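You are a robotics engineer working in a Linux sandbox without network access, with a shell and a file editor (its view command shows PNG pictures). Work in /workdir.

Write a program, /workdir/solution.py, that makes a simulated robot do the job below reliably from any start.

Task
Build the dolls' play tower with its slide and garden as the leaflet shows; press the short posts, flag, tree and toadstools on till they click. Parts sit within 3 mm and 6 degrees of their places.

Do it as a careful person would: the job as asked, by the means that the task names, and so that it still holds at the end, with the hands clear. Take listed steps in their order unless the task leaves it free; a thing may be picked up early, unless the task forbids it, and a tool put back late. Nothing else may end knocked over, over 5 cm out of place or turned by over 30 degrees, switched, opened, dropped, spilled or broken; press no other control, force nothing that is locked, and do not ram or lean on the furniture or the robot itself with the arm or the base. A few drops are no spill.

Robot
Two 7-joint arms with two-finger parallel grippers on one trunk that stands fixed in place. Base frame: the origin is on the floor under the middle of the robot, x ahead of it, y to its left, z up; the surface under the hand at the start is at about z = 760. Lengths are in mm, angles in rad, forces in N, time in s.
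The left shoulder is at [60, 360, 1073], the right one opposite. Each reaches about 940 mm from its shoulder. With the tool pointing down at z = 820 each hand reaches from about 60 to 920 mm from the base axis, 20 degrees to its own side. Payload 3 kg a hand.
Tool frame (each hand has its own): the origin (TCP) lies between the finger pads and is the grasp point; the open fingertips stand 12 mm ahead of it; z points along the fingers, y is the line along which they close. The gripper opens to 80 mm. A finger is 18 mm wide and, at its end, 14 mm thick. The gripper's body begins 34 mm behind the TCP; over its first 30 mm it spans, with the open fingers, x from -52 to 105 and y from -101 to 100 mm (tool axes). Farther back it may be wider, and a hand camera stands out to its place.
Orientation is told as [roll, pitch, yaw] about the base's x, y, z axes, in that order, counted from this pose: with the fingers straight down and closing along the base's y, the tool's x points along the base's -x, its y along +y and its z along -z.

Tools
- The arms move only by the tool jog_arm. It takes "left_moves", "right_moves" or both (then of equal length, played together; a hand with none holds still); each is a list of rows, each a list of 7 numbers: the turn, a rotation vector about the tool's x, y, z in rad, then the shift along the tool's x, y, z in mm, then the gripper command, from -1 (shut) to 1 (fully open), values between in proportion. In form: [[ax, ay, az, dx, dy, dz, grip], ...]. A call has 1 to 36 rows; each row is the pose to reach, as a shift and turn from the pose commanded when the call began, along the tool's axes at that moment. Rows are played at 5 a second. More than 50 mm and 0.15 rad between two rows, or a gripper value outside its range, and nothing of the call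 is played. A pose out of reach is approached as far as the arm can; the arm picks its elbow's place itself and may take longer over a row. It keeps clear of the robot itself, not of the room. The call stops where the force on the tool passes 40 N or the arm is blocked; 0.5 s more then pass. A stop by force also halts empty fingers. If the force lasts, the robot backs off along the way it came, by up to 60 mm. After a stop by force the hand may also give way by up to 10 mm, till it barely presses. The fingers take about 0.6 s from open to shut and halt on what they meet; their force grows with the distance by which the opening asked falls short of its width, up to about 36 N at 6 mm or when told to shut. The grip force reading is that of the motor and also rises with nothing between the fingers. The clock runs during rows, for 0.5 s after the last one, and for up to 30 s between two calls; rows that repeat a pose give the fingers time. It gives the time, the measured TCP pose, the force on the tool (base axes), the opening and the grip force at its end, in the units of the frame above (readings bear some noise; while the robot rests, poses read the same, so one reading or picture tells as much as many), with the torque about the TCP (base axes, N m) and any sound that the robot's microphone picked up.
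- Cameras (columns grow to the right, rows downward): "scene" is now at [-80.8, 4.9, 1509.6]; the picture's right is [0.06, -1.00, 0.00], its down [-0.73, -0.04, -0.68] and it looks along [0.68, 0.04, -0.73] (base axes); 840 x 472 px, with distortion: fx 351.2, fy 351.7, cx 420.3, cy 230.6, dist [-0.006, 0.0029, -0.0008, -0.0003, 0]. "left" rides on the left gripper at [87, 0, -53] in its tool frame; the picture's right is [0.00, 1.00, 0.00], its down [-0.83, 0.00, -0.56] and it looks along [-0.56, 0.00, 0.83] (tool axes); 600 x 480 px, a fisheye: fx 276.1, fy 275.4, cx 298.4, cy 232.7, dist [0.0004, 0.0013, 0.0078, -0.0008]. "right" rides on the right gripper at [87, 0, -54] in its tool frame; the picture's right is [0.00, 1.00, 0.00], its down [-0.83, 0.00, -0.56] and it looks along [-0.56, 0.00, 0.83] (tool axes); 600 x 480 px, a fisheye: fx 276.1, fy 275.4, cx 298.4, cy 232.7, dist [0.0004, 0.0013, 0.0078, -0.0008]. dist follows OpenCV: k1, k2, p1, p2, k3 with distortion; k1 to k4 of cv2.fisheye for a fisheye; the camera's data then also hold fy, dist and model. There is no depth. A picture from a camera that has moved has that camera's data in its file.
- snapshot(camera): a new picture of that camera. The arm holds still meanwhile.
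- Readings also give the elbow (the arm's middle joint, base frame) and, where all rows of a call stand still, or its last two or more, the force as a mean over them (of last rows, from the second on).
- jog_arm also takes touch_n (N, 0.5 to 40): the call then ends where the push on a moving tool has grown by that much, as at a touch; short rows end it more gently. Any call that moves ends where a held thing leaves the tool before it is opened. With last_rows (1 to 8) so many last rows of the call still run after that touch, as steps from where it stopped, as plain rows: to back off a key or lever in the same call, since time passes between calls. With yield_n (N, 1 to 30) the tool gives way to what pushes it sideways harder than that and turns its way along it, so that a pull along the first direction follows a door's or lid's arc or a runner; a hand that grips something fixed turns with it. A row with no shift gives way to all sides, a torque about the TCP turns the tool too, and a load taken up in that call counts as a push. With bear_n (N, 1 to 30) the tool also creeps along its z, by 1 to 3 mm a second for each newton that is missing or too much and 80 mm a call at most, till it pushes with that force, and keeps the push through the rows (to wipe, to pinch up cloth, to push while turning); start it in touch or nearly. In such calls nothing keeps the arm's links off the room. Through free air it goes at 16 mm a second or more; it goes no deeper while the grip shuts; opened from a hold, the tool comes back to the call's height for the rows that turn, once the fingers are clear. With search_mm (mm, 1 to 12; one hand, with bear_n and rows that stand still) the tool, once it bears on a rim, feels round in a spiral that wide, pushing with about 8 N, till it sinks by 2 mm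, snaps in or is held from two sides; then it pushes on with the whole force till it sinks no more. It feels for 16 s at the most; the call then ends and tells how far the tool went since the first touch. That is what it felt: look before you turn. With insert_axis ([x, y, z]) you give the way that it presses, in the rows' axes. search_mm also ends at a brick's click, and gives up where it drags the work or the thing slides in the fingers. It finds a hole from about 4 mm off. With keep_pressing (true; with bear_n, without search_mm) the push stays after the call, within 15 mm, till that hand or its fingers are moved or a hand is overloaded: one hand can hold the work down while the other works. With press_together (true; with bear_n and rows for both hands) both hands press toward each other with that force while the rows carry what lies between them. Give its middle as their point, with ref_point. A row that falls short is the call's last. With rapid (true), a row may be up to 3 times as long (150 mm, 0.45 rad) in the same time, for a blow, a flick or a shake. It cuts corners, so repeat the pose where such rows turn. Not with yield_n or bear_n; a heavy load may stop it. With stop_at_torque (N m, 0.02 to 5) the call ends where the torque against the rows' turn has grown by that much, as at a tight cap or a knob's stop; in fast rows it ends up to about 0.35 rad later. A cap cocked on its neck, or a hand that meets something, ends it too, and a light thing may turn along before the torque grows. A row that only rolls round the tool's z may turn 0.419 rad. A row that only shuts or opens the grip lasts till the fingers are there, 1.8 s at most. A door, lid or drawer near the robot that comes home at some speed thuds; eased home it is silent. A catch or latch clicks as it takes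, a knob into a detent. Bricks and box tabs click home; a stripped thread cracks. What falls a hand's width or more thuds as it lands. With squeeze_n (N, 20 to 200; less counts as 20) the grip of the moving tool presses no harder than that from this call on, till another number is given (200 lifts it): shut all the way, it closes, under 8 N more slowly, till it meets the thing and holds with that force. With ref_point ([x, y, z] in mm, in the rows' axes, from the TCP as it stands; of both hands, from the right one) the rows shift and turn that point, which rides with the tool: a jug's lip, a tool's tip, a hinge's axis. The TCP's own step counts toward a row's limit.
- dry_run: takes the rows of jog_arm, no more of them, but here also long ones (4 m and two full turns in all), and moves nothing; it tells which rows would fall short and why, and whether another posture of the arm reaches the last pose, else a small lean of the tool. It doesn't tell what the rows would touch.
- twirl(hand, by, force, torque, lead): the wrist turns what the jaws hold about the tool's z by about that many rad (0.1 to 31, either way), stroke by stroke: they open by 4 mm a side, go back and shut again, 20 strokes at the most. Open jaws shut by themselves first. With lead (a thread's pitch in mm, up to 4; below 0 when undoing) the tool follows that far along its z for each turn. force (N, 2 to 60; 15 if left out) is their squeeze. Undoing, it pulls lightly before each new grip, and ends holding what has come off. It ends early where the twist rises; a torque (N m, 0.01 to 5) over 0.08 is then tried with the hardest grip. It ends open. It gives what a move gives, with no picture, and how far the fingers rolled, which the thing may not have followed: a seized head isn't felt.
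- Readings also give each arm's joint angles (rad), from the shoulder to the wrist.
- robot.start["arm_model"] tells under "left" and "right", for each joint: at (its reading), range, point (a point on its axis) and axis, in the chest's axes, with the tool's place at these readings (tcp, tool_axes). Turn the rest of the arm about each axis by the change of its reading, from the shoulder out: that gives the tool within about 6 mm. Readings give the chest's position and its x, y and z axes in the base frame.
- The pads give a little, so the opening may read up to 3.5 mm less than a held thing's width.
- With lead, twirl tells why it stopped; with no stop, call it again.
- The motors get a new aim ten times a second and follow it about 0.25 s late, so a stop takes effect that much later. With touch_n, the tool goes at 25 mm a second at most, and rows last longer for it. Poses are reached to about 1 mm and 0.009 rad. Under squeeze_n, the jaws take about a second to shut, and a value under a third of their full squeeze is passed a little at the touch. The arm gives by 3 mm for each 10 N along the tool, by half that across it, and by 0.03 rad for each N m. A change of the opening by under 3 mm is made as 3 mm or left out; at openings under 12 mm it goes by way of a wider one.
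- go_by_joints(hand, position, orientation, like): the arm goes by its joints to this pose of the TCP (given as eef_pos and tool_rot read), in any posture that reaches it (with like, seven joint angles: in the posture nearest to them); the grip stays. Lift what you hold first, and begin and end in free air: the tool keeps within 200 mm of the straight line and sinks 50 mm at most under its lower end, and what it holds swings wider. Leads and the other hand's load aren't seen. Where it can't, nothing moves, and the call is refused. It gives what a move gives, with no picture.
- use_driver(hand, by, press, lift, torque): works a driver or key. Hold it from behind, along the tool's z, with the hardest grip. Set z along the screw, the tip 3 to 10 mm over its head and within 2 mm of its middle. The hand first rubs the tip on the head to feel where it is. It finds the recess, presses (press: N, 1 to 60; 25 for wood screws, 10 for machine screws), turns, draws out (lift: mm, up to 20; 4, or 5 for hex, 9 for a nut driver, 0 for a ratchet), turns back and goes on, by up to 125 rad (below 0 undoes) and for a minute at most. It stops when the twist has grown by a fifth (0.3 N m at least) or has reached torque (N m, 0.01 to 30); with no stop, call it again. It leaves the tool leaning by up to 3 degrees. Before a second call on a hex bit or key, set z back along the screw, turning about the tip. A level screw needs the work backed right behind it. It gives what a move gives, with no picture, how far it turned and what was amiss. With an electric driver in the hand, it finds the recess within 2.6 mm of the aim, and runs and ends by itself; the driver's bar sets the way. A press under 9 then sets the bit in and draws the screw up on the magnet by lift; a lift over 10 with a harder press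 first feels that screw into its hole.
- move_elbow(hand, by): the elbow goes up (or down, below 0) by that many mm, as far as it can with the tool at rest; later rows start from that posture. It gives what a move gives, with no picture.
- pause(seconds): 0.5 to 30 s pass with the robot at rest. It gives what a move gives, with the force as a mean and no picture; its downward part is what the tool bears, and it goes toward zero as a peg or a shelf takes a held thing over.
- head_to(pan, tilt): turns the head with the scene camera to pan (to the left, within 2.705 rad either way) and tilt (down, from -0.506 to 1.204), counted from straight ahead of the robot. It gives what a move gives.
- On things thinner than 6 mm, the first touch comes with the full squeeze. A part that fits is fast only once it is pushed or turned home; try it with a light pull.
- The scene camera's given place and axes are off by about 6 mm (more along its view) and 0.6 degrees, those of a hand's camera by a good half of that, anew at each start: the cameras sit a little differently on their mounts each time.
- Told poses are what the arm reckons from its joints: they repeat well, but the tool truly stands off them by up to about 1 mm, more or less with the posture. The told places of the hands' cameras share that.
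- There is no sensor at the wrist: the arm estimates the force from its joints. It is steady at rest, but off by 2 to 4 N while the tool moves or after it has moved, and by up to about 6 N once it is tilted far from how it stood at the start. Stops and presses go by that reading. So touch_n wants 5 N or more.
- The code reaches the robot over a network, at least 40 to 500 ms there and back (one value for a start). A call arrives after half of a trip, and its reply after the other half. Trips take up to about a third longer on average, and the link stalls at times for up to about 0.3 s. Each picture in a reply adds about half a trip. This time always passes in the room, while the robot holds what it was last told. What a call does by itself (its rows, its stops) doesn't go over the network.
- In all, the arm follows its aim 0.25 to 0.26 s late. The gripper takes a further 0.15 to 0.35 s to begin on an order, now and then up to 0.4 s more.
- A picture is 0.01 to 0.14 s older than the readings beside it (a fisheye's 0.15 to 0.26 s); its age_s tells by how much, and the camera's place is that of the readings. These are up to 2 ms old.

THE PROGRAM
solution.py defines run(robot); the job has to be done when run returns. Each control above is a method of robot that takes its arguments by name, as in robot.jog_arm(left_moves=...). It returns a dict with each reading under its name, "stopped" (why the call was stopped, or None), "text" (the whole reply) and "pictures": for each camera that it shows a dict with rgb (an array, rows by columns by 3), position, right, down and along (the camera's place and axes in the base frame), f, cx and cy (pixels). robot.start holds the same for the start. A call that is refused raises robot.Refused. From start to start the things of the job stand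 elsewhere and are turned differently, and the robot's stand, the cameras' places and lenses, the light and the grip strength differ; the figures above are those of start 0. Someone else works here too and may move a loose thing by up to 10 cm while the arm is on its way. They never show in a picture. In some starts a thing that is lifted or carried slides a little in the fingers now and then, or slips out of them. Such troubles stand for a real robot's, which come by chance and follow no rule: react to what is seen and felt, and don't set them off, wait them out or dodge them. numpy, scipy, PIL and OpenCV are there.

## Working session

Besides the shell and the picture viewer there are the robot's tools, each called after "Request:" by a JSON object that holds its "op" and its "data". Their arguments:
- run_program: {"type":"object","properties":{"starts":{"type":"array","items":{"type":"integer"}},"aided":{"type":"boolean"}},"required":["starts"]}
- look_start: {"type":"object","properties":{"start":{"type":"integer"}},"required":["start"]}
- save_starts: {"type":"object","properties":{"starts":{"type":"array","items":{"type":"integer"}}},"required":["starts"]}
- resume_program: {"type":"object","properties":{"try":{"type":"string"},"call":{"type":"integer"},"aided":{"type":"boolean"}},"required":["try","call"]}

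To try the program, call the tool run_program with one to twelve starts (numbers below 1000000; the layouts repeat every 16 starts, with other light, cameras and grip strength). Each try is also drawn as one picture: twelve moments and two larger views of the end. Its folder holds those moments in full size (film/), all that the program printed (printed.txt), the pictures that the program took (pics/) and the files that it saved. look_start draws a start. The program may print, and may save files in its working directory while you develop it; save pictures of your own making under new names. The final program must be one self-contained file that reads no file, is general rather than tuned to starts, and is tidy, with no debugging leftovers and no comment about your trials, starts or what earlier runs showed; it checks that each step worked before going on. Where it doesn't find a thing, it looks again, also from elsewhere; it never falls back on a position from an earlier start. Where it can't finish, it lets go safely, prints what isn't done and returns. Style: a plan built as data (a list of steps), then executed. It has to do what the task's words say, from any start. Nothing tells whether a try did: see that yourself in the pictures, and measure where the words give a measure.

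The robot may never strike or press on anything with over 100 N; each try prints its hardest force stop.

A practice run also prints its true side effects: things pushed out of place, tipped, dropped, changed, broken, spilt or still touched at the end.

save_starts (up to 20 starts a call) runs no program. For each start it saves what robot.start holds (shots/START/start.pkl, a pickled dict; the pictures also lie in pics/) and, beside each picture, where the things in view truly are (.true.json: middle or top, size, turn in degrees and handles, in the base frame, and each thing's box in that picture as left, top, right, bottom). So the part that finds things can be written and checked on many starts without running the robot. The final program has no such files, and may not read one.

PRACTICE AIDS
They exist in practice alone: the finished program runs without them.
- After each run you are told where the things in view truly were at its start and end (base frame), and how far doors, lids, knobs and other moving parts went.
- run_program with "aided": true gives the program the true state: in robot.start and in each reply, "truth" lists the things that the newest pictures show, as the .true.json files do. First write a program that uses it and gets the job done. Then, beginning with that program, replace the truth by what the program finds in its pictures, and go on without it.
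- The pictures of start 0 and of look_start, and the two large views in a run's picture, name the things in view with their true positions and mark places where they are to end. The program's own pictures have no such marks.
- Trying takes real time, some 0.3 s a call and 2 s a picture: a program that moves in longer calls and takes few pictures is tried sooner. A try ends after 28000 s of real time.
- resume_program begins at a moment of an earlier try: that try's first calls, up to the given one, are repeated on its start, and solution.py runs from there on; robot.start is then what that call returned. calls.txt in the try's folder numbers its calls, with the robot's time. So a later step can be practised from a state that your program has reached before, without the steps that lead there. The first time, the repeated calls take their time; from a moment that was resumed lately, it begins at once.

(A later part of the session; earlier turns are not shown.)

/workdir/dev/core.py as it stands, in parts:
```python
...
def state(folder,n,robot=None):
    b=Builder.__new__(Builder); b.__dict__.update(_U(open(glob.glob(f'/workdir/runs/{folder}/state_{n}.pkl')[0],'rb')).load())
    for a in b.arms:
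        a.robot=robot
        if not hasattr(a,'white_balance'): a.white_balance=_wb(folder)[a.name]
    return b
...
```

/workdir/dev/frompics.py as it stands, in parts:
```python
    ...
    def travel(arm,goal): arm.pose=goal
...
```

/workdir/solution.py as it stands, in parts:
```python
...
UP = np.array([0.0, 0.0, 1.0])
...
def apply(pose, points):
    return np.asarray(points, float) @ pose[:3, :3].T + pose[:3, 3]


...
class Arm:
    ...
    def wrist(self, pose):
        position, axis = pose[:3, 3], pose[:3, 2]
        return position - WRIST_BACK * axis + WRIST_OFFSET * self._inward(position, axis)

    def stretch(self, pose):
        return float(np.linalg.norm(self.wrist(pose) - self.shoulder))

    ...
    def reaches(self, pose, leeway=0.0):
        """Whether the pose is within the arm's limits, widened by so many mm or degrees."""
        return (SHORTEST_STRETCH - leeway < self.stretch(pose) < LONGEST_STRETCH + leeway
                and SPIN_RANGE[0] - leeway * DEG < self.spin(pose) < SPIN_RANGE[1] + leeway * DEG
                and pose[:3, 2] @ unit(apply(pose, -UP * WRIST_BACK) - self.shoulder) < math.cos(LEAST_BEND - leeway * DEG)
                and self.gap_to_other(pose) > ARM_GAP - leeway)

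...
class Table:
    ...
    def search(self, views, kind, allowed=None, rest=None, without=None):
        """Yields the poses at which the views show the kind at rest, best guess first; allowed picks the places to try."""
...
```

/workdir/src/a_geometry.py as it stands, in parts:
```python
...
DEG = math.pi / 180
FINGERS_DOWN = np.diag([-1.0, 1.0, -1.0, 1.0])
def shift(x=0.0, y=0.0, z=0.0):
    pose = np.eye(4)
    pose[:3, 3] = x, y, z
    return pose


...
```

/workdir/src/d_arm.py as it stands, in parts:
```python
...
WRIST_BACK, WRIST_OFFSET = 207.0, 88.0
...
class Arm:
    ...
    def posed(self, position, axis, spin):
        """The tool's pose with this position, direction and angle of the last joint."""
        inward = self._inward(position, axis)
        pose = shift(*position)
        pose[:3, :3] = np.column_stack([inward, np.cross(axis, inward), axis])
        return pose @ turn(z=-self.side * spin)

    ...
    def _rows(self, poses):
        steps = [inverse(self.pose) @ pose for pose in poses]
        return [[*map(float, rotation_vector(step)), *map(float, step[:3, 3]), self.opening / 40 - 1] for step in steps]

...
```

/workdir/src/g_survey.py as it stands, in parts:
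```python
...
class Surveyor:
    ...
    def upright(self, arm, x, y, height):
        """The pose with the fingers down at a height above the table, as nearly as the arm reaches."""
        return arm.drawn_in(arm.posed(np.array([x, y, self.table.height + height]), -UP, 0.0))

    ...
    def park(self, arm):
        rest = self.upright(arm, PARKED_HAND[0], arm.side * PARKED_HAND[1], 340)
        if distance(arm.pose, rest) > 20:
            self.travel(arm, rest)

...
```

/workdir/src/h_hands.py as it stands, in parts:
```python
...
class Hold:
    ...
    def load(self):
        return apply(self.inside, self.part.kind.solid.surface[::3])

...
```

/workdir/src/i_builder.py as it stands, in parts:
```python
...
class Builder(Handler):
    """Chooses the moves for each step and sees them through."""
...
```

```bash
cd /workdir; ls runs | tail -30; ls runs/071_start146 | head; head -c 1500 runs/071_start146/calls.txt; echo; ls runs/071_start146/pics | head -5; cat runs/071_start146/pics/$(ls runs/071_start146/pics | grep json | head -3 | tail -1); cat dev/tflag11.py; cat dev/core.py; cat build.sh; cat dev/clean.py
```

```text
060_start158
062_start158
063_start141
065_start141
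066_start141
067_start113
067_start117
067_start128
067_start130
067_start131
067_start140
067_start157
067_start174
070_start119
070_start134
070_start137
070_start139
070_start152
070_start154
070_start159
070_start164
071_start129
071_start133
071_start144
071_start146
071_start147
071_start156
071_start189
071_start190
073_start146
calls.txt
film
film.png
pics
printed.txt
solution.py
1 1.9 s jog_arm
2 2.4 s snapshot
3 5.5 s jog_arm
4 5.9 s snapshot
5 9.2 s jog_arm
6 12.3 s jog_arm
7 12.8 s snapshot
8 17.4 s jog_arm
9 21.8 s jog_arm
10 22.1 s snapshot
11 25.9 s jog_arm
12 26.4 s snapshot
13 30.8 s jog_arm
14 31.2 s snapshot
15 36.6 s jog_arm
16 37.0 s snapshot
17 41.4 s jog_arm
18 41.8 s snapshot
19 46.8 s jog_arm
20 47.4 s snapshot
21 51.1 s jog_arm
22 51.6 s snapshot
23 60.6 s jog_arm
24 62.8 s jog_arm
25 68.6 s jog_arm
26 69.1 s snapshot
27 73.5 s jog_arm
28 73.9 s snapshot
29 79.0 s jog_arm
30 79.4 s snapshot
31 83.8 s jog_arm
32 84.3 s snapshot
33 88.8 s jog_arm
34 89.3 s snapshot
35 92.4 s jog_arm
36 94.0 s move_elbow
37 94.5 s snapshot
38 103.1 s jog_arm
39 103.5 s snapshot
40 106.7 s jog_arm
41 107.1 s snapshot
42 109.8 s jog_arm
43 110.2 s snapshot
44 113.9 s jog_arm
45 114.4 s snapshot
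46 120.4 s jog_arm
47 124.5 s jog_arm
48 124.9 s snapshot
49 128.0 s jog_arm
50 128.4 s snapshot
51 131.1 s jog_arm
52 132.6 s move_elbow
53 133.1 s snapshot
54 136.5 s jog_arm
55 136.9 s snapshot
56 172.0 s jog_arm
57 178.6 s jog_arm
58 179.0 s snapshot
59 183.0 s jog_arm
60 183.4 s snapshot
61 187.0 s jog_arm
62 189.3 s jog_arm
63 191.2 s jog_arm
64 197.9 s jog_arm
65 198.3 s snapshot
66 200.7 s jog_arm
67 201.1 s snapshot
68 203.2 s jog_arm
69 203.7 s snapshot
70 206.4 s jog_arm
71 208.2 s jog_arm
72 211.3 s jog_arm
73 211.7 s snapshot
74 221.4 s jog_arm
75 221.9 s snapshot
76 226.0 s jog_arm
77 226.6 s snapshot
78 230.2 s jog_arm
79 231.8 s jog_arm
80 233.7 s j
000_left.json
000_left.png
000_right.json
000_right.png
000_scene.json
{"position": [-80.8, 6.3, 1509.5], "right": [0.0754, -0.9972, 0.0], "down": [-0.7326, -0.0554, -0.6784], "along": [0.6765, 0.0512, -0.7347], "f": 330.8, "cx": 420.3, "cy": 230.6, "fy": 331.3, "dist": [-0.006, 0.0029, -0.0008, -0.0003, 0], "model": "radial", "age_s": 0.021}from core import *
import re,core
core.trace=lambda *a:None
step=[s for s in PLAN if s.kind is FLAG][0]
for d in sorted(glob.glob('/workdir/runs/0*_start*')):
    f=os.path.basename(d)
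    if f[:3]<'030' or not os.path.exists(d+'/rec.pkl') or not os.path.exists(d+'/trace.txt'): continue
    tr=open(d+'/trace.txt').read()
    if 'placed flag' not in tr or 'state flag' not in tr: continue
    try:
        n=int(re.findall(r'\[(\d+)\] state flag',tr)[0]); was=re.findall(r'== flag.*',tr)[-1]
        b=state(f,n); t0=time.time(); m=b.next_move(step)
        print(f'{f:13}',int(f.split('start')[1])%16,was[8:],'|',m.part.kind.name,m.step and m.step.name,m.take.arm.name,tilt_of(m.take.grip),round(heading(m.take.grip.frame)/DEG),'cost',round(m.take.grip.cost,1),round(m.take.cost,1),round(m.put.cost,1),'spins',round(m.take.arm.spin(m.take.tool)/DEG),round(m.take.arm.spin(m.put.tool)/DEG),round(time.time()-t0,1),flush=True)
    except Exception as e: print(f,repr(e))
import glob,pickle,sys,os,json,time
for _f in sorted(glob.glob('/workdir/src/[a-y]_*.py')):
    exec(compile(open(_f).read(),_f,'exec'))
class FakeRobot:
    class Refused(Exception): pass
    def __init__(s,start): s.start=start
def save(name,rgb):
    if rgb.dtype!=np.uint8: rgb=(np.clip(rgb,0,1)*255).astype(np.uint8)
    cv2.imwrite('/workdir/pics/'+name+'.png',np.ascontiguousarray(rgb[...,::-1]))
def overlay(view,items,k=4,pad=14,size=None,flip=True,whole=False):
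    """items: (shape, pose in camera frame)"""
    px=np.vstack([view.pixels(apply(T,s.outline(inverse(T)[:3,3],2000)[0])) for s,T in items]+[np.zeros((0,2))])
    px=px[(np.abs(px)<2000).all(1)]
    if whole or not len(px): lo=np.zeros(2);hi=view.size
    else: lo=np.maximum(px.min(0)-pad,0).astype(int); hi=np.minimum(px.max(0)+pad,view.size).astype(int)
    if size:
        k=min(size[0]/(hi-lo)[0],size[1]/(hi-lo)[1]); c=(lo+hi)/2; W,H=size
    else:
        c=(lo+hi)/2; W,H=((hi-lo)*k).astype(int)
    M=np.array([[k,0,W/2-k*c[0]],[0,k,H/2-k*c[1]]])
    if flip: M=np.array([[-k,0,W/2+k*c[0]],[0,-k,H/2+k*c[1]]])
    im=(np.clip(cv2.warpAffine(view.rgb,M,(int(W),int(H)),flags=cv2.INTER_CUBIC),0,1)*255).astype(np.uint8)
    for u in px@M[:,:2].T+M[:,2]:
        cv2.circle(im,(int(round(u[0]*16)),int(round(u[1]*16))),14 if k>1.6 else 6,(255,255,0),-1,cv2.LINE_AA,4)
    return im
def ortho(view,cam,o,ex,ey,w,h,res=5,step=10,grid=True):
    u=(np.arange(int(w*res))+.5)/res-w/2; v=h/2-(np.arange(int(h*res))+.5)/res
    P=np.asarray(o,float)+u[None,:,None]*np.asarray(ex,float)+v[:,None,None]*np.asarray(ey,float)
    im=(np.clip(cv2.remap(view.rgb,view.pixels(apply(inverse(cam),P)).astype(np.float32),None,cv2.INTER_CUBIC),0,1)*255).astype(np.uint8)
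    if grid:
      for k in range(-60,61):
        x=int(round((k*step+w/2)*res-.5)); y=int(round((h/2-k*step)*res-.5))
        if 0<=x<im.shape[1]:
            im[::4,x]=(255,255,255) if k else (0,0,255); cv2.putText(im,str(k*step),(x+2,12),0,.4,(0,0,0),1)
        if 0<=y<im.shape[0]:
            im[y,::4]=(255,255,255) if k else (0,0,255); cv2.putText(im,str(k*step),(2,y-2),0,.4,(0,0,0),1)
    return im
def tile(ims,cols):
    H=max(i.shape[0] for i in ims); W=max(i.shape[1] for i in ims)
    ims=[np.pad(i,((0,H-i.shape[0]),(0,W-i.shape[1]),(0,0))) for i in ims]
    ims+= [np.zeros_like(ims[0])]*(-len(ims)%cols)
    return np.vstack([np.hstack(ims[i:i+cols]) for i in range(0,len(ims),cols)])
def truth(s):
    T={}
    for c in ['scene','left','right']:
        for t in json.load(open(f'/workdir/shots/{s}/pics/000_{c}.true.json'))['things']:
            T[(t['name'],tuple(t['centre']))]=t
    o={}
    for t in T.values(): o.setdefault(t['name'],[]).append(t)
    return o
np.set_printoptions(precision=2,suppress=True,linewidth=160)
class Replay:
    class Refused(Exception): pass
    class End(BaseException): pass
    def __init__(s,folder,stop=None):
        f=glob.glob(f'/workdir/runs/{folder}/rec.pkl')[0]
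        s.start,s.log=pickle.load(open(f,'rb')); s.n=0; s.stop=stop
    def __getattr__(s,name):
        def call(**kw):
            if s.n>=len(s.log) or s.n==s.stop: raise s.End()
            nm,k,rep=s.log[s.n]; s.n+=1
            if nm!=name: print('replay diverged at',s.n,nm,name); raise s.End()
            if isinstance(rep,tuple): raise s.Refused(rep[1])
            rep=dict(rep)
            if rep.get('pictures'): rep['pictures']={c:{**p,'rgb':cv2.imdecode(p['rgb'],1)} for c,p in rep['pictures'].items()}
            return rep
        return call
class _U(pickle.Unpickler):
    def persistent_load(s,p):
        K={k.name:k for k in [k for k,_ in KIT]+[TRAY,PLATE]}
        return {'kind':lambda n:K[n],'step':lambda n:[x for x in PLAN if x.name==n][0],'robot':lambda n:None,'cls':lambda n:globals()[n]}[p[0]](p[1])
@cache
def _wb(folder): return {a:white_balance(p) for a,p in Replay(folder).start['pictures'].items()}
def state(folder,n,robot=None):
    b=Builder.__new__(Builder); b.__dict__.update(_U(open(glob.glob(f'/workdir/runs/{folder}/state_{n}.pkl')[0],'rb')).load())
    for a in b.arms:
        a.robot=robot
        if not hasattr(a,'white_balance'): a.white_balance=_wb(folder)[a.name]
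    return b
def trace(*a): print(*a)
def tilt_of(g): return round(math.degrees(math.atan2(g.tool[2,0],-g.tool[2,2])))
def replay(folder,n,stop,show=None):
    """runs the builder on recorded replies from state n up to call stop; gives builder and the views with snapshots of hold/table"""
    R=Replay(folder); base=0
    if R.start.get('clock',1)>0.5: base=min(int(f.split('state_')[1][:-4]) for f in glob.glob(f'/workdir/runs/{folder}/state_*.pkl'))
    R.n=n-base; R.stop=stop-base; b=state(folder,n,R); seen={}; _l=Arm.look; _p=Arm.play; last=[None]
    def note():
        if last[0]:
            k,v=last[0]; seen[k]=(v,[(t.kind,t.pose.copy()) for t in b.table.things]); last[0]=None
    def look(self):
        note(); v=_l(self); last[0]=(R.n+base,v); return v
    def play(self,*a,**k):
        note(); return _p(self,*a,**k)
    Arm.look=look; Arm.play=play
    try:
        for st in b.open_steps(): b.carry_out(st)
    except R.End: pass
    except Trouble as e: print('Trouble',e)
    finally: note(); Arm.look=_l; Arm.play=_p
    return b,seen
def shown(seen,k,names,size=(420,420),also=(),pad=25):
    v,things=seen[k]; cam=inverse(v.pose)
    c=[(np.linalg.norm(p[:3,3]-v.tool[:3,3]),kd,p) for kd,p in things if kd.name in names]
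    _,kd,p=min(c,key=lambda x:x[0])
    return overlay(v,[(kd.looks[0][0],cam@p)]+[(sh,cam@things[-1][1]) for sh in also],size=size,pad=pad)
def views_of(folder,calls,n=None):
    """the recorded views at these calls, with the builder of the last state before the first"""
    ns=sorted(int(f.split('state_')[1][:-4]) for f in glob.glob(f'/workdir/runs/{folder}/state_*.pkl'))
    b=state(folder,n or max([k for k in ns if k<=calls[0]] or ns[:1])); R=Replay(folder); base=ns[0] if R.start.get('clock',1)>0.5 else 0; out=[]
    for c in calls:
        while R.log[c-1-base][0]!='snapshot': c+=1
        nm,k,rep=R.log[c-1-base]; arm=[a for a in b.arms if a.name==k['camera']][0]; p=rep['pictures'][arm.name]
        w=next((r[arm.name+'_width'] for _,_,r in R.log[c-1-base::-1] if arm.name+'_width' in r),80.)
        v=View({**p,'rgb':cv2.imdecode(p['rgb'],1)},arm); v.tool=v.told@inverse(arm.camera); v.hand=hand_in_view(w); out.append(v)
    return b,out
def both(v,kind,pose,size=(330,330),pad=30):
    import copy
    it=[(kind.looks[0][0],inverse(v.pose)@pose)]; w=copy.copy(v); w.rgb=np.repeat(v.likely(kind.colour)[...,None],3,2)*.7
    return [overlay(v,it,size=size,pad=pad),overlay(w,it,size=size,pad=pad)]
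class _P(pickle.Pickler):
    def persistent_id(s,o):
        if isinstance(o,Kind): return ('kind',o.name)
        if isinstance(o,Step): return ('step',o.name)
        if isinstance(o,Replay): return ('robot',0)
        if isinstance(o,type) and globals().get(o.__name__) is o and o.__module__==Kind.__module__: return ('cls',o.__name__)
def save_state(b,path):
    for a in b.arms: a.reply={k:v for k,v in a.reply.items() if k!='pictures'}
    with open(path,'wb') as f: _P(f).dump(b.__dict__)
#!/bin/bash
# build.sh [extra dev files]  -> solution.py
cd /workdir; cat src/[a-z]_*.py "$@" > solution.py; python -m py_compile solution.py && wc -l solution.py
"""writes the tidy single file: the sources without their trace calls"""
import ast,glob,re,sys
out=''
for f in sorted(glob.glob('/workdir/src/[a-z]_*.py')):
    s=open(f).read()
    lines=s.split('\n'); drop=set()
    def is_trace(n): return isinstance(n,ast.Expr) and isinstance(n.value,ast.Call) and getattr(n.value.func,'id','')=='trace'
    for n in ast.walk(ast.parse(s)):
        if is_trace(n) or isinstance(n,ast.If) and not n.orelse and all(map(is_trace,n.body)):
            drop|=set(range(n.lineno-1,n.end_lineno))
    out+='\n'.join(l for k,l in enumerate(lines) if k not in drop and not l.endswith('# dev'))
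out=out.rstrip('\n')+'\n'
assert 'trace' not in out
compile(out,'x','exec')
open(sys.argv[1] if len(sys.argv)>1 else '/workdir/solution.py','w').write(out); print(out.count('\n'),'lines')
```

```bash
cd /workdir; find runs -name rec.pkl | wc -l; find runs -name rec.pkl | sort | tail -40; nproc; free -g
```

```text
97
runs/030_start77/rec.pkl
runs/030_start84/rec.pkl
runs/030_start90/rec.pkl
runs/030_start94/rec.pkl
runs/030_start95/rec.pkl
runs/031_start94/rec.pkl
runs/032_start94/rec.pkl
runs/033_start100/rec.pkl
runs/033_start110/rec.pkl
runs/033_start111/rec.pkl
runs/033_start66/rec.pkl
runs/033_start70/rec.pkl
runs/033_start73/rec.pkl
runs/033_start88/rec.pkl
runs/033_start92/rec.pkl
runs/035_start88/rec.pkl
runs/036_start104/rec.pkl
runs/036_start106/rec.pkl
runs/036_start65/rec.pkl
runs/036_start69/rec.pkl
runs/036_start71/rec.pkl
runs/036_start83/rec.pkl
runs/036_start91/rec.pkl
runs/036_start93/rec.pkl
runs/041_start93/rec.pkl
runs/042_start93/rec.pkl
runs/050_start93/rec.pkl
runs/051_start109/rec.pkl
runs/051_start116/rec.pkl
runs/051_start126/rec.pkl
runs/051_start76/rec.pkl
runs/051_start82/rec.pkl
runs/051_start86/rec.pkl
runs/051_start89/rec.pkl
runs/051_start96/rec.pkl
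runs/055_start69/rec.pkl
runs/057_start69/rec.pkl
runs/058_start69/rec.pkl
runs/062_start158/rec.pkl
runs/073_start146/rec.pkl
2
               total        used        free      shared  buff/cache   available
Mem:               3           0           3           0           0           3
Swap:              0           0           0
```

```bash
cd /workdir; cat > dev/xbody.py <<'EOF'
def trace(*a): pass
def run(robot):
    import pickle
    b=Builder(robot); L,R=b.arms; out=[]
    b.park(L); b.travel(R,b.upright(R,520,-150,300))
    for y in (-300,-150,-50,50,150):
        for tilt,head in ((0,0),(30,0),(56,0),(72,0),(56,45),(56,-45),(72,-30)):
            for z in (800,900):
                axis=np.array([math.sin(tilt*DEG)*math.cos(head*DEG),math.sin(tilt*DEG)*math.sin(head*DEG),-math.cos(tilt*DEG)])
                p0=R.posed(np.array([480.,y,z]),axis,0.0)
                poses=[shift(-dx,0,0)@p0 for dx in range(0,400,12)]
                try: t=robot.dry_run(right_moves=R._rows(poses))['text']
                except robot.Refused as e: t='REF '+str(e)
                out.append((y,tilt,head,z,poses,t))
    pickle.dump(out,open('body.pkl','wb'))
    for o in out[:3]: print(o[:4],o[5])
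EOF
./build.sh dev/xbody.py
cat > dev/tback.py <<'EOF'
from core import *
rows=[]
for f in sorted(glob.glob('/workdir/runs/0[3-6]*_start*/rec.pkl')):
    st,log=pickle.load(open(f,'rb')); name=f.split('/')[-2]
    best=None
    for nm,kw,rep in log:
        if isinstance(rep,tuple): continue
        for a,side in (('left',1),('right',-1)):
            if a+'_eef_pos' in rep:
                R=Rotation.from_euler('xyz',rep[a+'_tool_rot']).as_matrix()@FINGERS_DOWN[:3,:3]
                p=np.array(rep[a+'_eef_pos'])-WRIST_BACK*R[:,2]
                r=math.hypot(p[0],p[1])
                if best is None or r<best[0]: best=(round(r),a,p.round(),np.array(rep[a+'_eef_pos']).round(),np.array(rep[a+'_elbow']).round())
    if best: rows.append((best,name))
for b,n in sorted(rows,key=lambda r:r[0][0])[:25]: print(n,*b)
print(len(rows))
EOF
cd dev; python tback.py
```

```text
2666 solution.py
035_start88 247 right [238.  65. 929.] [411.  63. 814.] [ 221. -203. 1310.]
030_start77 299 left [ 297.   31. 1074.] [339. -42. 885.] [ 141.  267. 1376.]
030_start75 305 right [ 304.  -24. 1041.] [304. -26. 834.] [ 149. -275. 1375.]
036_start91 305 left [ 305.    6. 1026.] [306. -24. 821.] [ 184.  257. 1357.]
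051_start96 315 right [ 304.   84. 1075.] [304.  84. 868.] [ 117. -219. 1362.]
051_start82 334 right [ 333.  -28. 1074.] [363. -28. 869.] [ 133. -281. 1381.]
033_start66 335 right [ 334.  -30. 1073.] [363. -30. 868.] [ 117. -268. 1381.]
036_start71 362 right [ 361.  -26. 1133.] [362. -26. 926.] [  91. -297. 1392.]
030_start95 377 left [ 367.   88. 1107.] [368.  87. 900.] [ -70.  141. 1278.]
036_start65 384 right [ 382.  -37. 1026.] [410. -30. 821.] [ 227. -295. 1346.]
050_start93 390 right [ 390.  -14. 1105.] [391. -15. 898.] [ 145. -289. 1380.]
033_start73 396 right [ 387.  -83. 1071.] [414. -83. 866.] [ 147. -293. 1381.]
033_start88 400 right [ 394.  -66. 1107.] [394. -65. 900.] [ 123. -305. 1389.]
042_start93 417 right [ 416.  -27. 1095.] [417. -27. 888.] [ 163. -288. 1374.]
030_start90 418 right [ 418.   29. 1077.] [418.  29. 870.] [ 183. -252. 1355.]
033_start70 418 left [ 417.   30. 1027.] [418.  30. 820.] [ 192.  247. 1349.]
033_start92 418 left [ 418.    6. 1040.] [418. -22. 835.] [ 213.  259. 1343.]
036_start106 418 right [ 417.   31. 1032.] [417.  29. 825.] [ 210. -236. 1335.]
036_start69 418 left [ 417.  -28. 1073.] [417. -27. 866.] [ 180.  246. 1355.]
036_start93 418 right [ 417.  -25. 1036.] [418. -26. 829.] [ 191. -253. 1352.]
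051_start76 418 right [ 417.  -23. 1073.] [418. -24. 866.] [ 175. -274. 1366.]
051_start86 418 right [ 417.   30. 1032.] [418.  28. 825.] [ 160. -191. 1334.]
033_start111 427 right [ 418.  -85. 1075.] [419. -85. 868.] [ 150. -289. 1379.]
051_start109 427 right [ 419.  -84. 1076.] [420. -84. 869.] [ 159. -300. 1378.]
051_start126 428 right [ 402. -145. 1123.] [ 402. -146.  916.] [  80. -325. 1397.]
42
```

Request:
{"op": "run_program", "data": {"starts": [146]}}

```text
start 146: the program ran to its end; ended at 36 s after 72 calls; force stops 0; side effects: none; picture: runs/074_start146/film.png
truly, at the start (base frame, mm): tower lawn plate middle [557.0, 105.0, 770.0], turned 161.0 degrees; toy sandpit middle [772.0, -177.0, 773.0], turned -87.0 degrees; tall post middle [600.0, 404.0, 808.0], turned -90.0 degrees; tall post middle [600.0, 360.0, 808.0], turned -90.0 degrees; tall post middle [600.0, 316.0, 808.0], turned -90.0 degrees; tall post middle [600.0, 272.0, 808.0], turned -90.0 degrees; tower deck middle [688.0, 368.0, 776.0], turned -90.0 degrees; slide chute middle [859.0, -128.0, 804.0], turned -87.0 degrees; toy ladder middle [767.0, -86.0, 804.0], turned 93.0 degrees; toy railing middle [688.0, 274.0, 787.0], turned 0.0 degrees; toy railing middle [826.0, 274.0, 787.0], turned 0.0 degrees; tower roof middle [826.0, 366.0, 794.0], turned -90.0 degrees; short post middle [555.0, 404.0, 804.0], turned -90.0 degrees; short post middle [555.0, 360.0, 804.0], turned -90.0 degrees; short post middle [555.0, 316.0, 804.0], turned -90.0 degrees; short post middle [555.0, 272.0, 804.0], turned -90.0 degrees
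truly, at the end (base frame, mm): tower lawn plate middle [557.0, 105.0, 770.0], turned 161.0 degrees; toy sandpit middle [772.0, -177.0, 773.0], turned -87.0 degrees; tall post middle [600.0, 404.0, 808.0], turned -90.0 degrees; tall post middle [600.0, 360.0, 808.0], turned -90.0 degrees; tall post middle [600.0, 316.0, 808.0], turned -90.0 degrees; tall post middle [600.0, 272.0, 808.0], turned -90.0 degrees; tower deck middle [688.0, 368.0, 776.0], turned -90.0 degrees; slide chute middle [859.0, -128.0, 804.0], turned -87.0 degrees; toy ladder middle [767.0, -86.0, 804.0], turned 93.0 degrees; toy railing middle [688.0, 274.0, 787.0], turned 0.0 degrees; toy railing middle [826.0, 274.0, 787.0], turned 0.0 degrees; tower roof middle [826.0, 366.0, 794.0], turned -90.0 degrees; short post middle [555.0, 404.0, 804.0], turned -90.0 degrees; short post middle [555.0, 360.0, 804.0], turned -90.0 degrees; short post middle [555.0, 316.0, 804.0], turned -90.0 degrees; short post middle [555.0, 272.0, 804.0], turned -90.0 degrees
(-300, 0, 0, 800) right hand would fall short: row 17, 18, 19, 20, 21, 22, 23, 24, 25, 26, 27, 28, 29, 30, 31, 32, 33, 34 (row 17: joint 4 at its end (1 is at the shoulder); short by 5.0 mm and 0.0 rad; no clear posture reaches the last pose from here)
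(-300, 0, 0, 900) right hand would fall short: row 16, 17, 18, 19, 20, 21, 22, 23, 24, 25, 26, 27, 28, 29, 30, 31, 32, 33, 34 (row 16: joint 4 at its end (1 is at the shoulder); short by 11.0 mm and 0.0 rad; no clear posture reaches the last pose from here)
(-300, 30, 0, 800) right hand would fall short: row 14, 15, 16, 17, 18, 19, 20, 21, 22, 23, 24, 25, 26, 27, 28, 29, 30, 31, 32, 33, 34 (row 14: the arm would meet the robot's body; short by 12.0 mm and 0.0 rad; no clear posture reaches the last pose from here)
```

```bash
cd /workdir; cp old/clean_068.py solution.py; cat > dev/tbody.py <<'EOF'
from core import *
import re
out=pickle.load(open('/workdir/runs/074_start146/body.pkl','rb'))
b=state('051_start126',min(int(f.split('state_')[1][:-4]) for f in glob.glob('/workdir/runs/051_start126/state_*.pkl')))
R=b.arms[1]
print(R.shoulder)
for y,tilt,head,z,poses,t in out:
    m=re.search(r'\(row (\d+): ([^;]*);',t)
    if not m: print(y,tilt,head,z,'all ok',t[:80]); continue
    k=int(m.group(1))-1; p=poses[k]
    ok=[i for i,q in enumerate(poses) if R.reaches(q)]
    print(f'y{y:5} tilt{tilt:3} head{head:4} z{z}','first short x',round(p[0,3]),'back',apply(p,-UP*WRIST_BACK).round(),'wrist',R.wrist(p).round(),'stretch',round(R.stretch(p)),m.group(2)[:30],'| model ok to x',round(poses[max(ok)][0,3]) if ok else None, '***'*(bool(ok) and max(ok)>=k))
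EOF
cd dev; python tbody.py
```

```text
[  60.1 -359.8 1073.2]
y -300 tilt  0 head   0 z800 first short x 288 back [ 288. -300. 1007.] wrist [ 203. -322. 1007.] stretch 162 joint 4 at its end (1 is at th | model ok to x 360 
y -300 tilt  0 head   0 z900 first short x 300 back [ 300. -300. 1107.] wrist [ 215. -321. 1107.] stretch 163 joint 4 at its end (1 is at th | model ok to x 360 
y -300 tilt 30 head   0 z800 first short x 324 back [ 220. -300.  979.] wrist [ 157. -348.  942.] stretch 163 the arm would meet the robot's | model ok to x None 
y -300 tilt 30 head   0 z900 first short x 276 back [ 172. -300. 1079.] wrist [ 107. -345. 1041.] stretch 59 joint 4, 5 at its end (1 is at | model ok to x 456 
y -300 tilt 56 head   0 z800 first short x 480 back [ 308. -300.  916.] wrist [ 302. -387.  906.] stretch 295 joint 5 at its end (1 is at th | model ok to x None 
y -300 tilt 56 head   0 z900 first short x 408 back [ 236. -300. 1016.] wrist [ 204. -367.  968.] stretch 179 the arm would meet the robot's | model ok to x None 
y -300 tilt 72 head   0 z800 first short x 396 back [ 199. -300.  864.] wrist [ 225. -331.  942.] stretch 212 the arm would meet the robot's | model ok to x None 
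y -300 tilt 72 head   0 z900 first short x 396 back [ 199. -300.  964.] wrist [ 219. -362. 1024.] stretch 166 the arm would meet the robot's | model ok to x None 
y -300 tilt 56 head  45 z800 first short x 288 back [ 167. -421.  916.] wrist [ 145. -352.  966.] stretch 137 the arm would meet the robot's | model ok to x 408 
y -300 tilt 56 head  45 z900 first short x 372 back [ 251. -421. 1016.] wrist [ 188. -360. 1014.] stretch 141 the arm would meet the robot's | model ok to x 468 
y -300 tilt 56 head -45 z800 first short x 264 back [ 143. -179.  916.] wrist [ 120. -248.  965.] stretch 167 the arm would meet the robot's | model ok to x 372 
y -300 tilt 56 head -45 z900 first short x 348 back [ 227. -179. 1016.] wrist [ 173. -247. 1031.] stretch 165 joint 4 at its end (1 is at th | model ok to x 432 
y -300 tilt 72 head -30 z800 first short x 300 back [ 130. -202.  864.] wrist [ 119. -261.  928.] stretch 185 the arm would meet the robot's | model ok to x 84 ***
y -300 tilt 72 head -30 z900 first short x 228 back [  58. -202.  964.] wrist [  42. -266. 1022.] stretch 108 the arm would meet the robot's | model ok to x 456 
y -150 tilt  0 head   0 z800 first short x 156 back [ 156. -150. 1007.] wrist [ 119. -230. 1007.] stretch 157 joint 4 at its end (1 is at th | model ok to x 276 
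y -150 tilt  0 head   0 z900 first short x 192 back [ 192. -150. 1107.] wrist [ 145. -224. 1107.] stretch 163 joint 2, 4 at its end (1 is at | model ok to x 288 
-150 30 0 800 all ok every row is in reach
y -150 tilt 30 head   0 z900 first short x 288 back [ 184. -150. 1079.] wrist [ 149. -228. 1059.] stretch 160 joint 4 at its end (1 is at th | model ok to x 384 
y -150 tilt 56 head   0 z800 first short x 252 back [  80. -150.  916.] wrist [ 105. -227.  952.] stretch 186 the arm would meet the robot's | model ok to x 348 
y -150 tilt 56 head   0 z900 first short x 312 back [ 140. -150. 1016.] wrist [ 141. -238. 1017.] stretch 157 the arm would meet the robot's | model ok to x 420 
y -150 tilt 72 head   0 z800 first short x 264 back [  67. -150.  864.] wrist [  86. -214.  921.] stretch 212 the arm would meet the robot's | model ok to x 84 ***
y -150 tilt 72 head   0 z900 first short x 312 back [ 115. -150.  964.] wrist [ 126. -231.  996.] stretch 164 the arm would meet the robot's | model ok to x 420 
y -150 tilt 56 head  45 z800 first short x 336 back [ 215. -271.  916.] wrist [ 185. -201.  959.] stretch 232 joint 5 at its end (1 is at th | model ok to x None 
y -150 tilt 56 head  45 z900 first short x 324 back [ 203. -271. 1016.] wrist [ 135. -257.  961.] stretch 170 joint 4, 5 at its end (1 is at | model ok to x None 
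y -150 tilt 56 head -45 z800 first short x 240 back [119. -29. 916.] wrist [ 94. -98. 963.] stretch 285 the arm would meet the robot's | model ok to x 84 ***
-150 56 -45 900 all ok every row is in reach
y -150 tilt 72 head -30 z800 first short x 288 back [118. -52. 864.] wrist [  97. -120.  916.] stretch 289 the arm would meet the robot's | model ok to x 84 ***
y -150 tilt 72 head -30 z900 first short x 96 back [-74. -52. 964.] wrist [ -90. -116. 1021.] stretch 291 the arm would meet the robot's | model ok to x 84 ***
-50 0 0 800 all ok every row is in reach
-50 0 0 900 all ok every row is in reach
-50 30 0 800 all ok every row is in reach
-50 30 0 900 all ok every row is in reach
y  -50 tilt 56 head   0 z800 first short x 252 back [ 80. -50. 916.] wrist [  98. -132.  942.] stretch 266 the arm would meet the robot's | model ok to x 84 ***
y  -50 tilt 56 head   0 z900 first short x 84 back [ -88.  -50. 1016.] wrist [ -69. -131. 1044.] stretch 264 the arm would meet the robot's | model ok to x 84 ***
y  -50 tilt 72 head   0 z800 first short x 288 back [ 91. -50. 864.] wrist [ 105. -125.  908.] stretch 291 the arm would meet the robot's | model ok to x 84 ***
y  -50 tilt 72 head   0 z900 first short x 120 back [-77. -50. 964.] wrist [ -65. -130. 1000.] stretch 272 the arm would meet the robot's | model ok to x 84 ***
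y  -50 tilt 56 head  45 z800 first short x 456 back [ 335. -171.  916.] wrist [ 265. -147.  868.] stretch 360 joint 5 at its end (1 is at th | model ok to x None 
y  -50 tilt 56 head  45 z900 first short x 228 back [ 107. -171. 1016.] wrist [ 149. -242.  986.] stretch 171 the arm would meet the robot's | model ok to x None 
y  -50 tilt 56 head -45 z800 first short x 240 back [119.  71. 916.] wrist [ 92.   1. 961.] stretch 379 the arm would meet the robot's | model ok to x 84 ***
-50 56 -45 900 all ok every row is in reach
y  -50 tilt 72 head -30 z800 first short x 288 back [118.  48. 864.] wrist [ 93. -23. 909.] stretch 376 the arm would meet the robot's | model ok to x 84 ***
y  -50 tilt 72 head -30 z900 first short x 96 back [-74.  48. 964.] wrist [ -97.  -22. 1012.] stretch 378 the arm would meet the robot's | model ok to x 84 ***
50 0 0 800 all ok every row is in reach
50 0 0 900 all ok every row is in reach
50 30 0 800 all ok every row is in reach
50 30 0 900 all ok every row is in reach
y   50 tilt 56 head   0 z800 first short x 252 back [ 80.  50. 916.] wrist [ 94. -34. 936.] stretch 355 the arm would meet the robot's | model ok to x 84 ***
y   50 tilt 56 head   0 z900 first short x 84 back [ -88.   50. 1016.] wrist [ -73.  -34. 1038.] stretch 354 the arm would meet the robot's | model ok to x 84 ***
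y   50 tilt 72 head   0 z800 first short x 288 back [ 91.  50. 864.] wrist [103. -30. 899.] stretch 375 the arm would meet the robot's | model ok to x 84 ***
y   50 tilt 72 head   0 z900 first short x 120 back [-77.  50. 964.] wrist [-68. -33. 992.] stretch 360 the arm would meet the robot's | model ok to x 84 ***
y   50 tilt 56 head  45 z800 first short x 456 back [335. -71. 916.] wrist [ 307. -113.  843.] stretch 418 the arm would meet the robot's | model ok to x 84 ***
y   50 tilt 56 head  45 z900 first short x 108 back [ -13.  -71. 1016.] wrist [  43. -138. 1005.] stretch 233 the arm would meet the robot's | model ok to x 84 ***
y   50 tilt 56 head -45 z800 first short x 240 back [119. 171. 916.] wrist [ 90. 101. 960.] stretch 475 the arm would meet the robot's | model ok to x 84 ***
y   50 tilt 56 head -45 z900 first short x 264 back [ 143.  171. 1016.] wrist [ 103.  100. 1049.] stretch 463 the arm would meet the other a | model ok to x 84 ***
y   50 tilt 72 head -30 z800 first short x 288 back [118. 148. 864.] wrist [ 91.  75. 905.] stretch 468 the arm would meet the robot's | model ok to x 84 ***
50 72 -30 900 all ok every row is in reach
150 0 0 800 all ok every row is in reach
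150 0 0 900 all ok every row is in reach
150 30 0 800 all ok every row is in reach
150 30 0 900 all ok every row is in reach
y  150 tilt 56 head   0 z800 first short x 252 back [ 80. 150. 916.] wrist [ 92.  64. 932.] stretch 448 the arm would meet the robot's | model ok to x 84 ***
150 56 0 900 all ok every row is in reach
y  150 tilt 72 head   0 z800 first short x 300 back [103. 150. 864.] wrist [112.  67. 893.] stretch 467 the arm would meet the robot's | model ok to x 84 ***
y  150 tilt 72 head   0 z900 first short x 84 back [-113.  150.  964.] wrist [-105.   66.  989.] stretch 464 the arm would meet the robot's | model ok to x 84 ***
150 56 45 800 all ok every row is in reach
150 56 45 900 all ok every row is in reach
y  150 tilt 56 head -45 z800 first short x 288 back [167. 271. 916.] wrist [133. 200. 955.] stretch 577 the arm would meet the other a | model ok to x None 
y  150 tilt 56 head -45 z900 first short x 324 back [ 203.  271. 1016.] wrist [ 160.  200. 1045.] stretch 570 the arm would meet the other a | model ok to x None 
y  150 tilt 72 head -30 z800 first short x 348 back [178. 248. 864.] wrist [147. 173. 898.] stretch 568 the arm would meet the robot's | model ok to x 84 ***
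y  150 tilt 72 head -30 z900 first short x 324 back [154. 248. 964.] wrist [118. 172. 988.] stretch 541 the arm would meet the other a | model ok to x 84 ***
```

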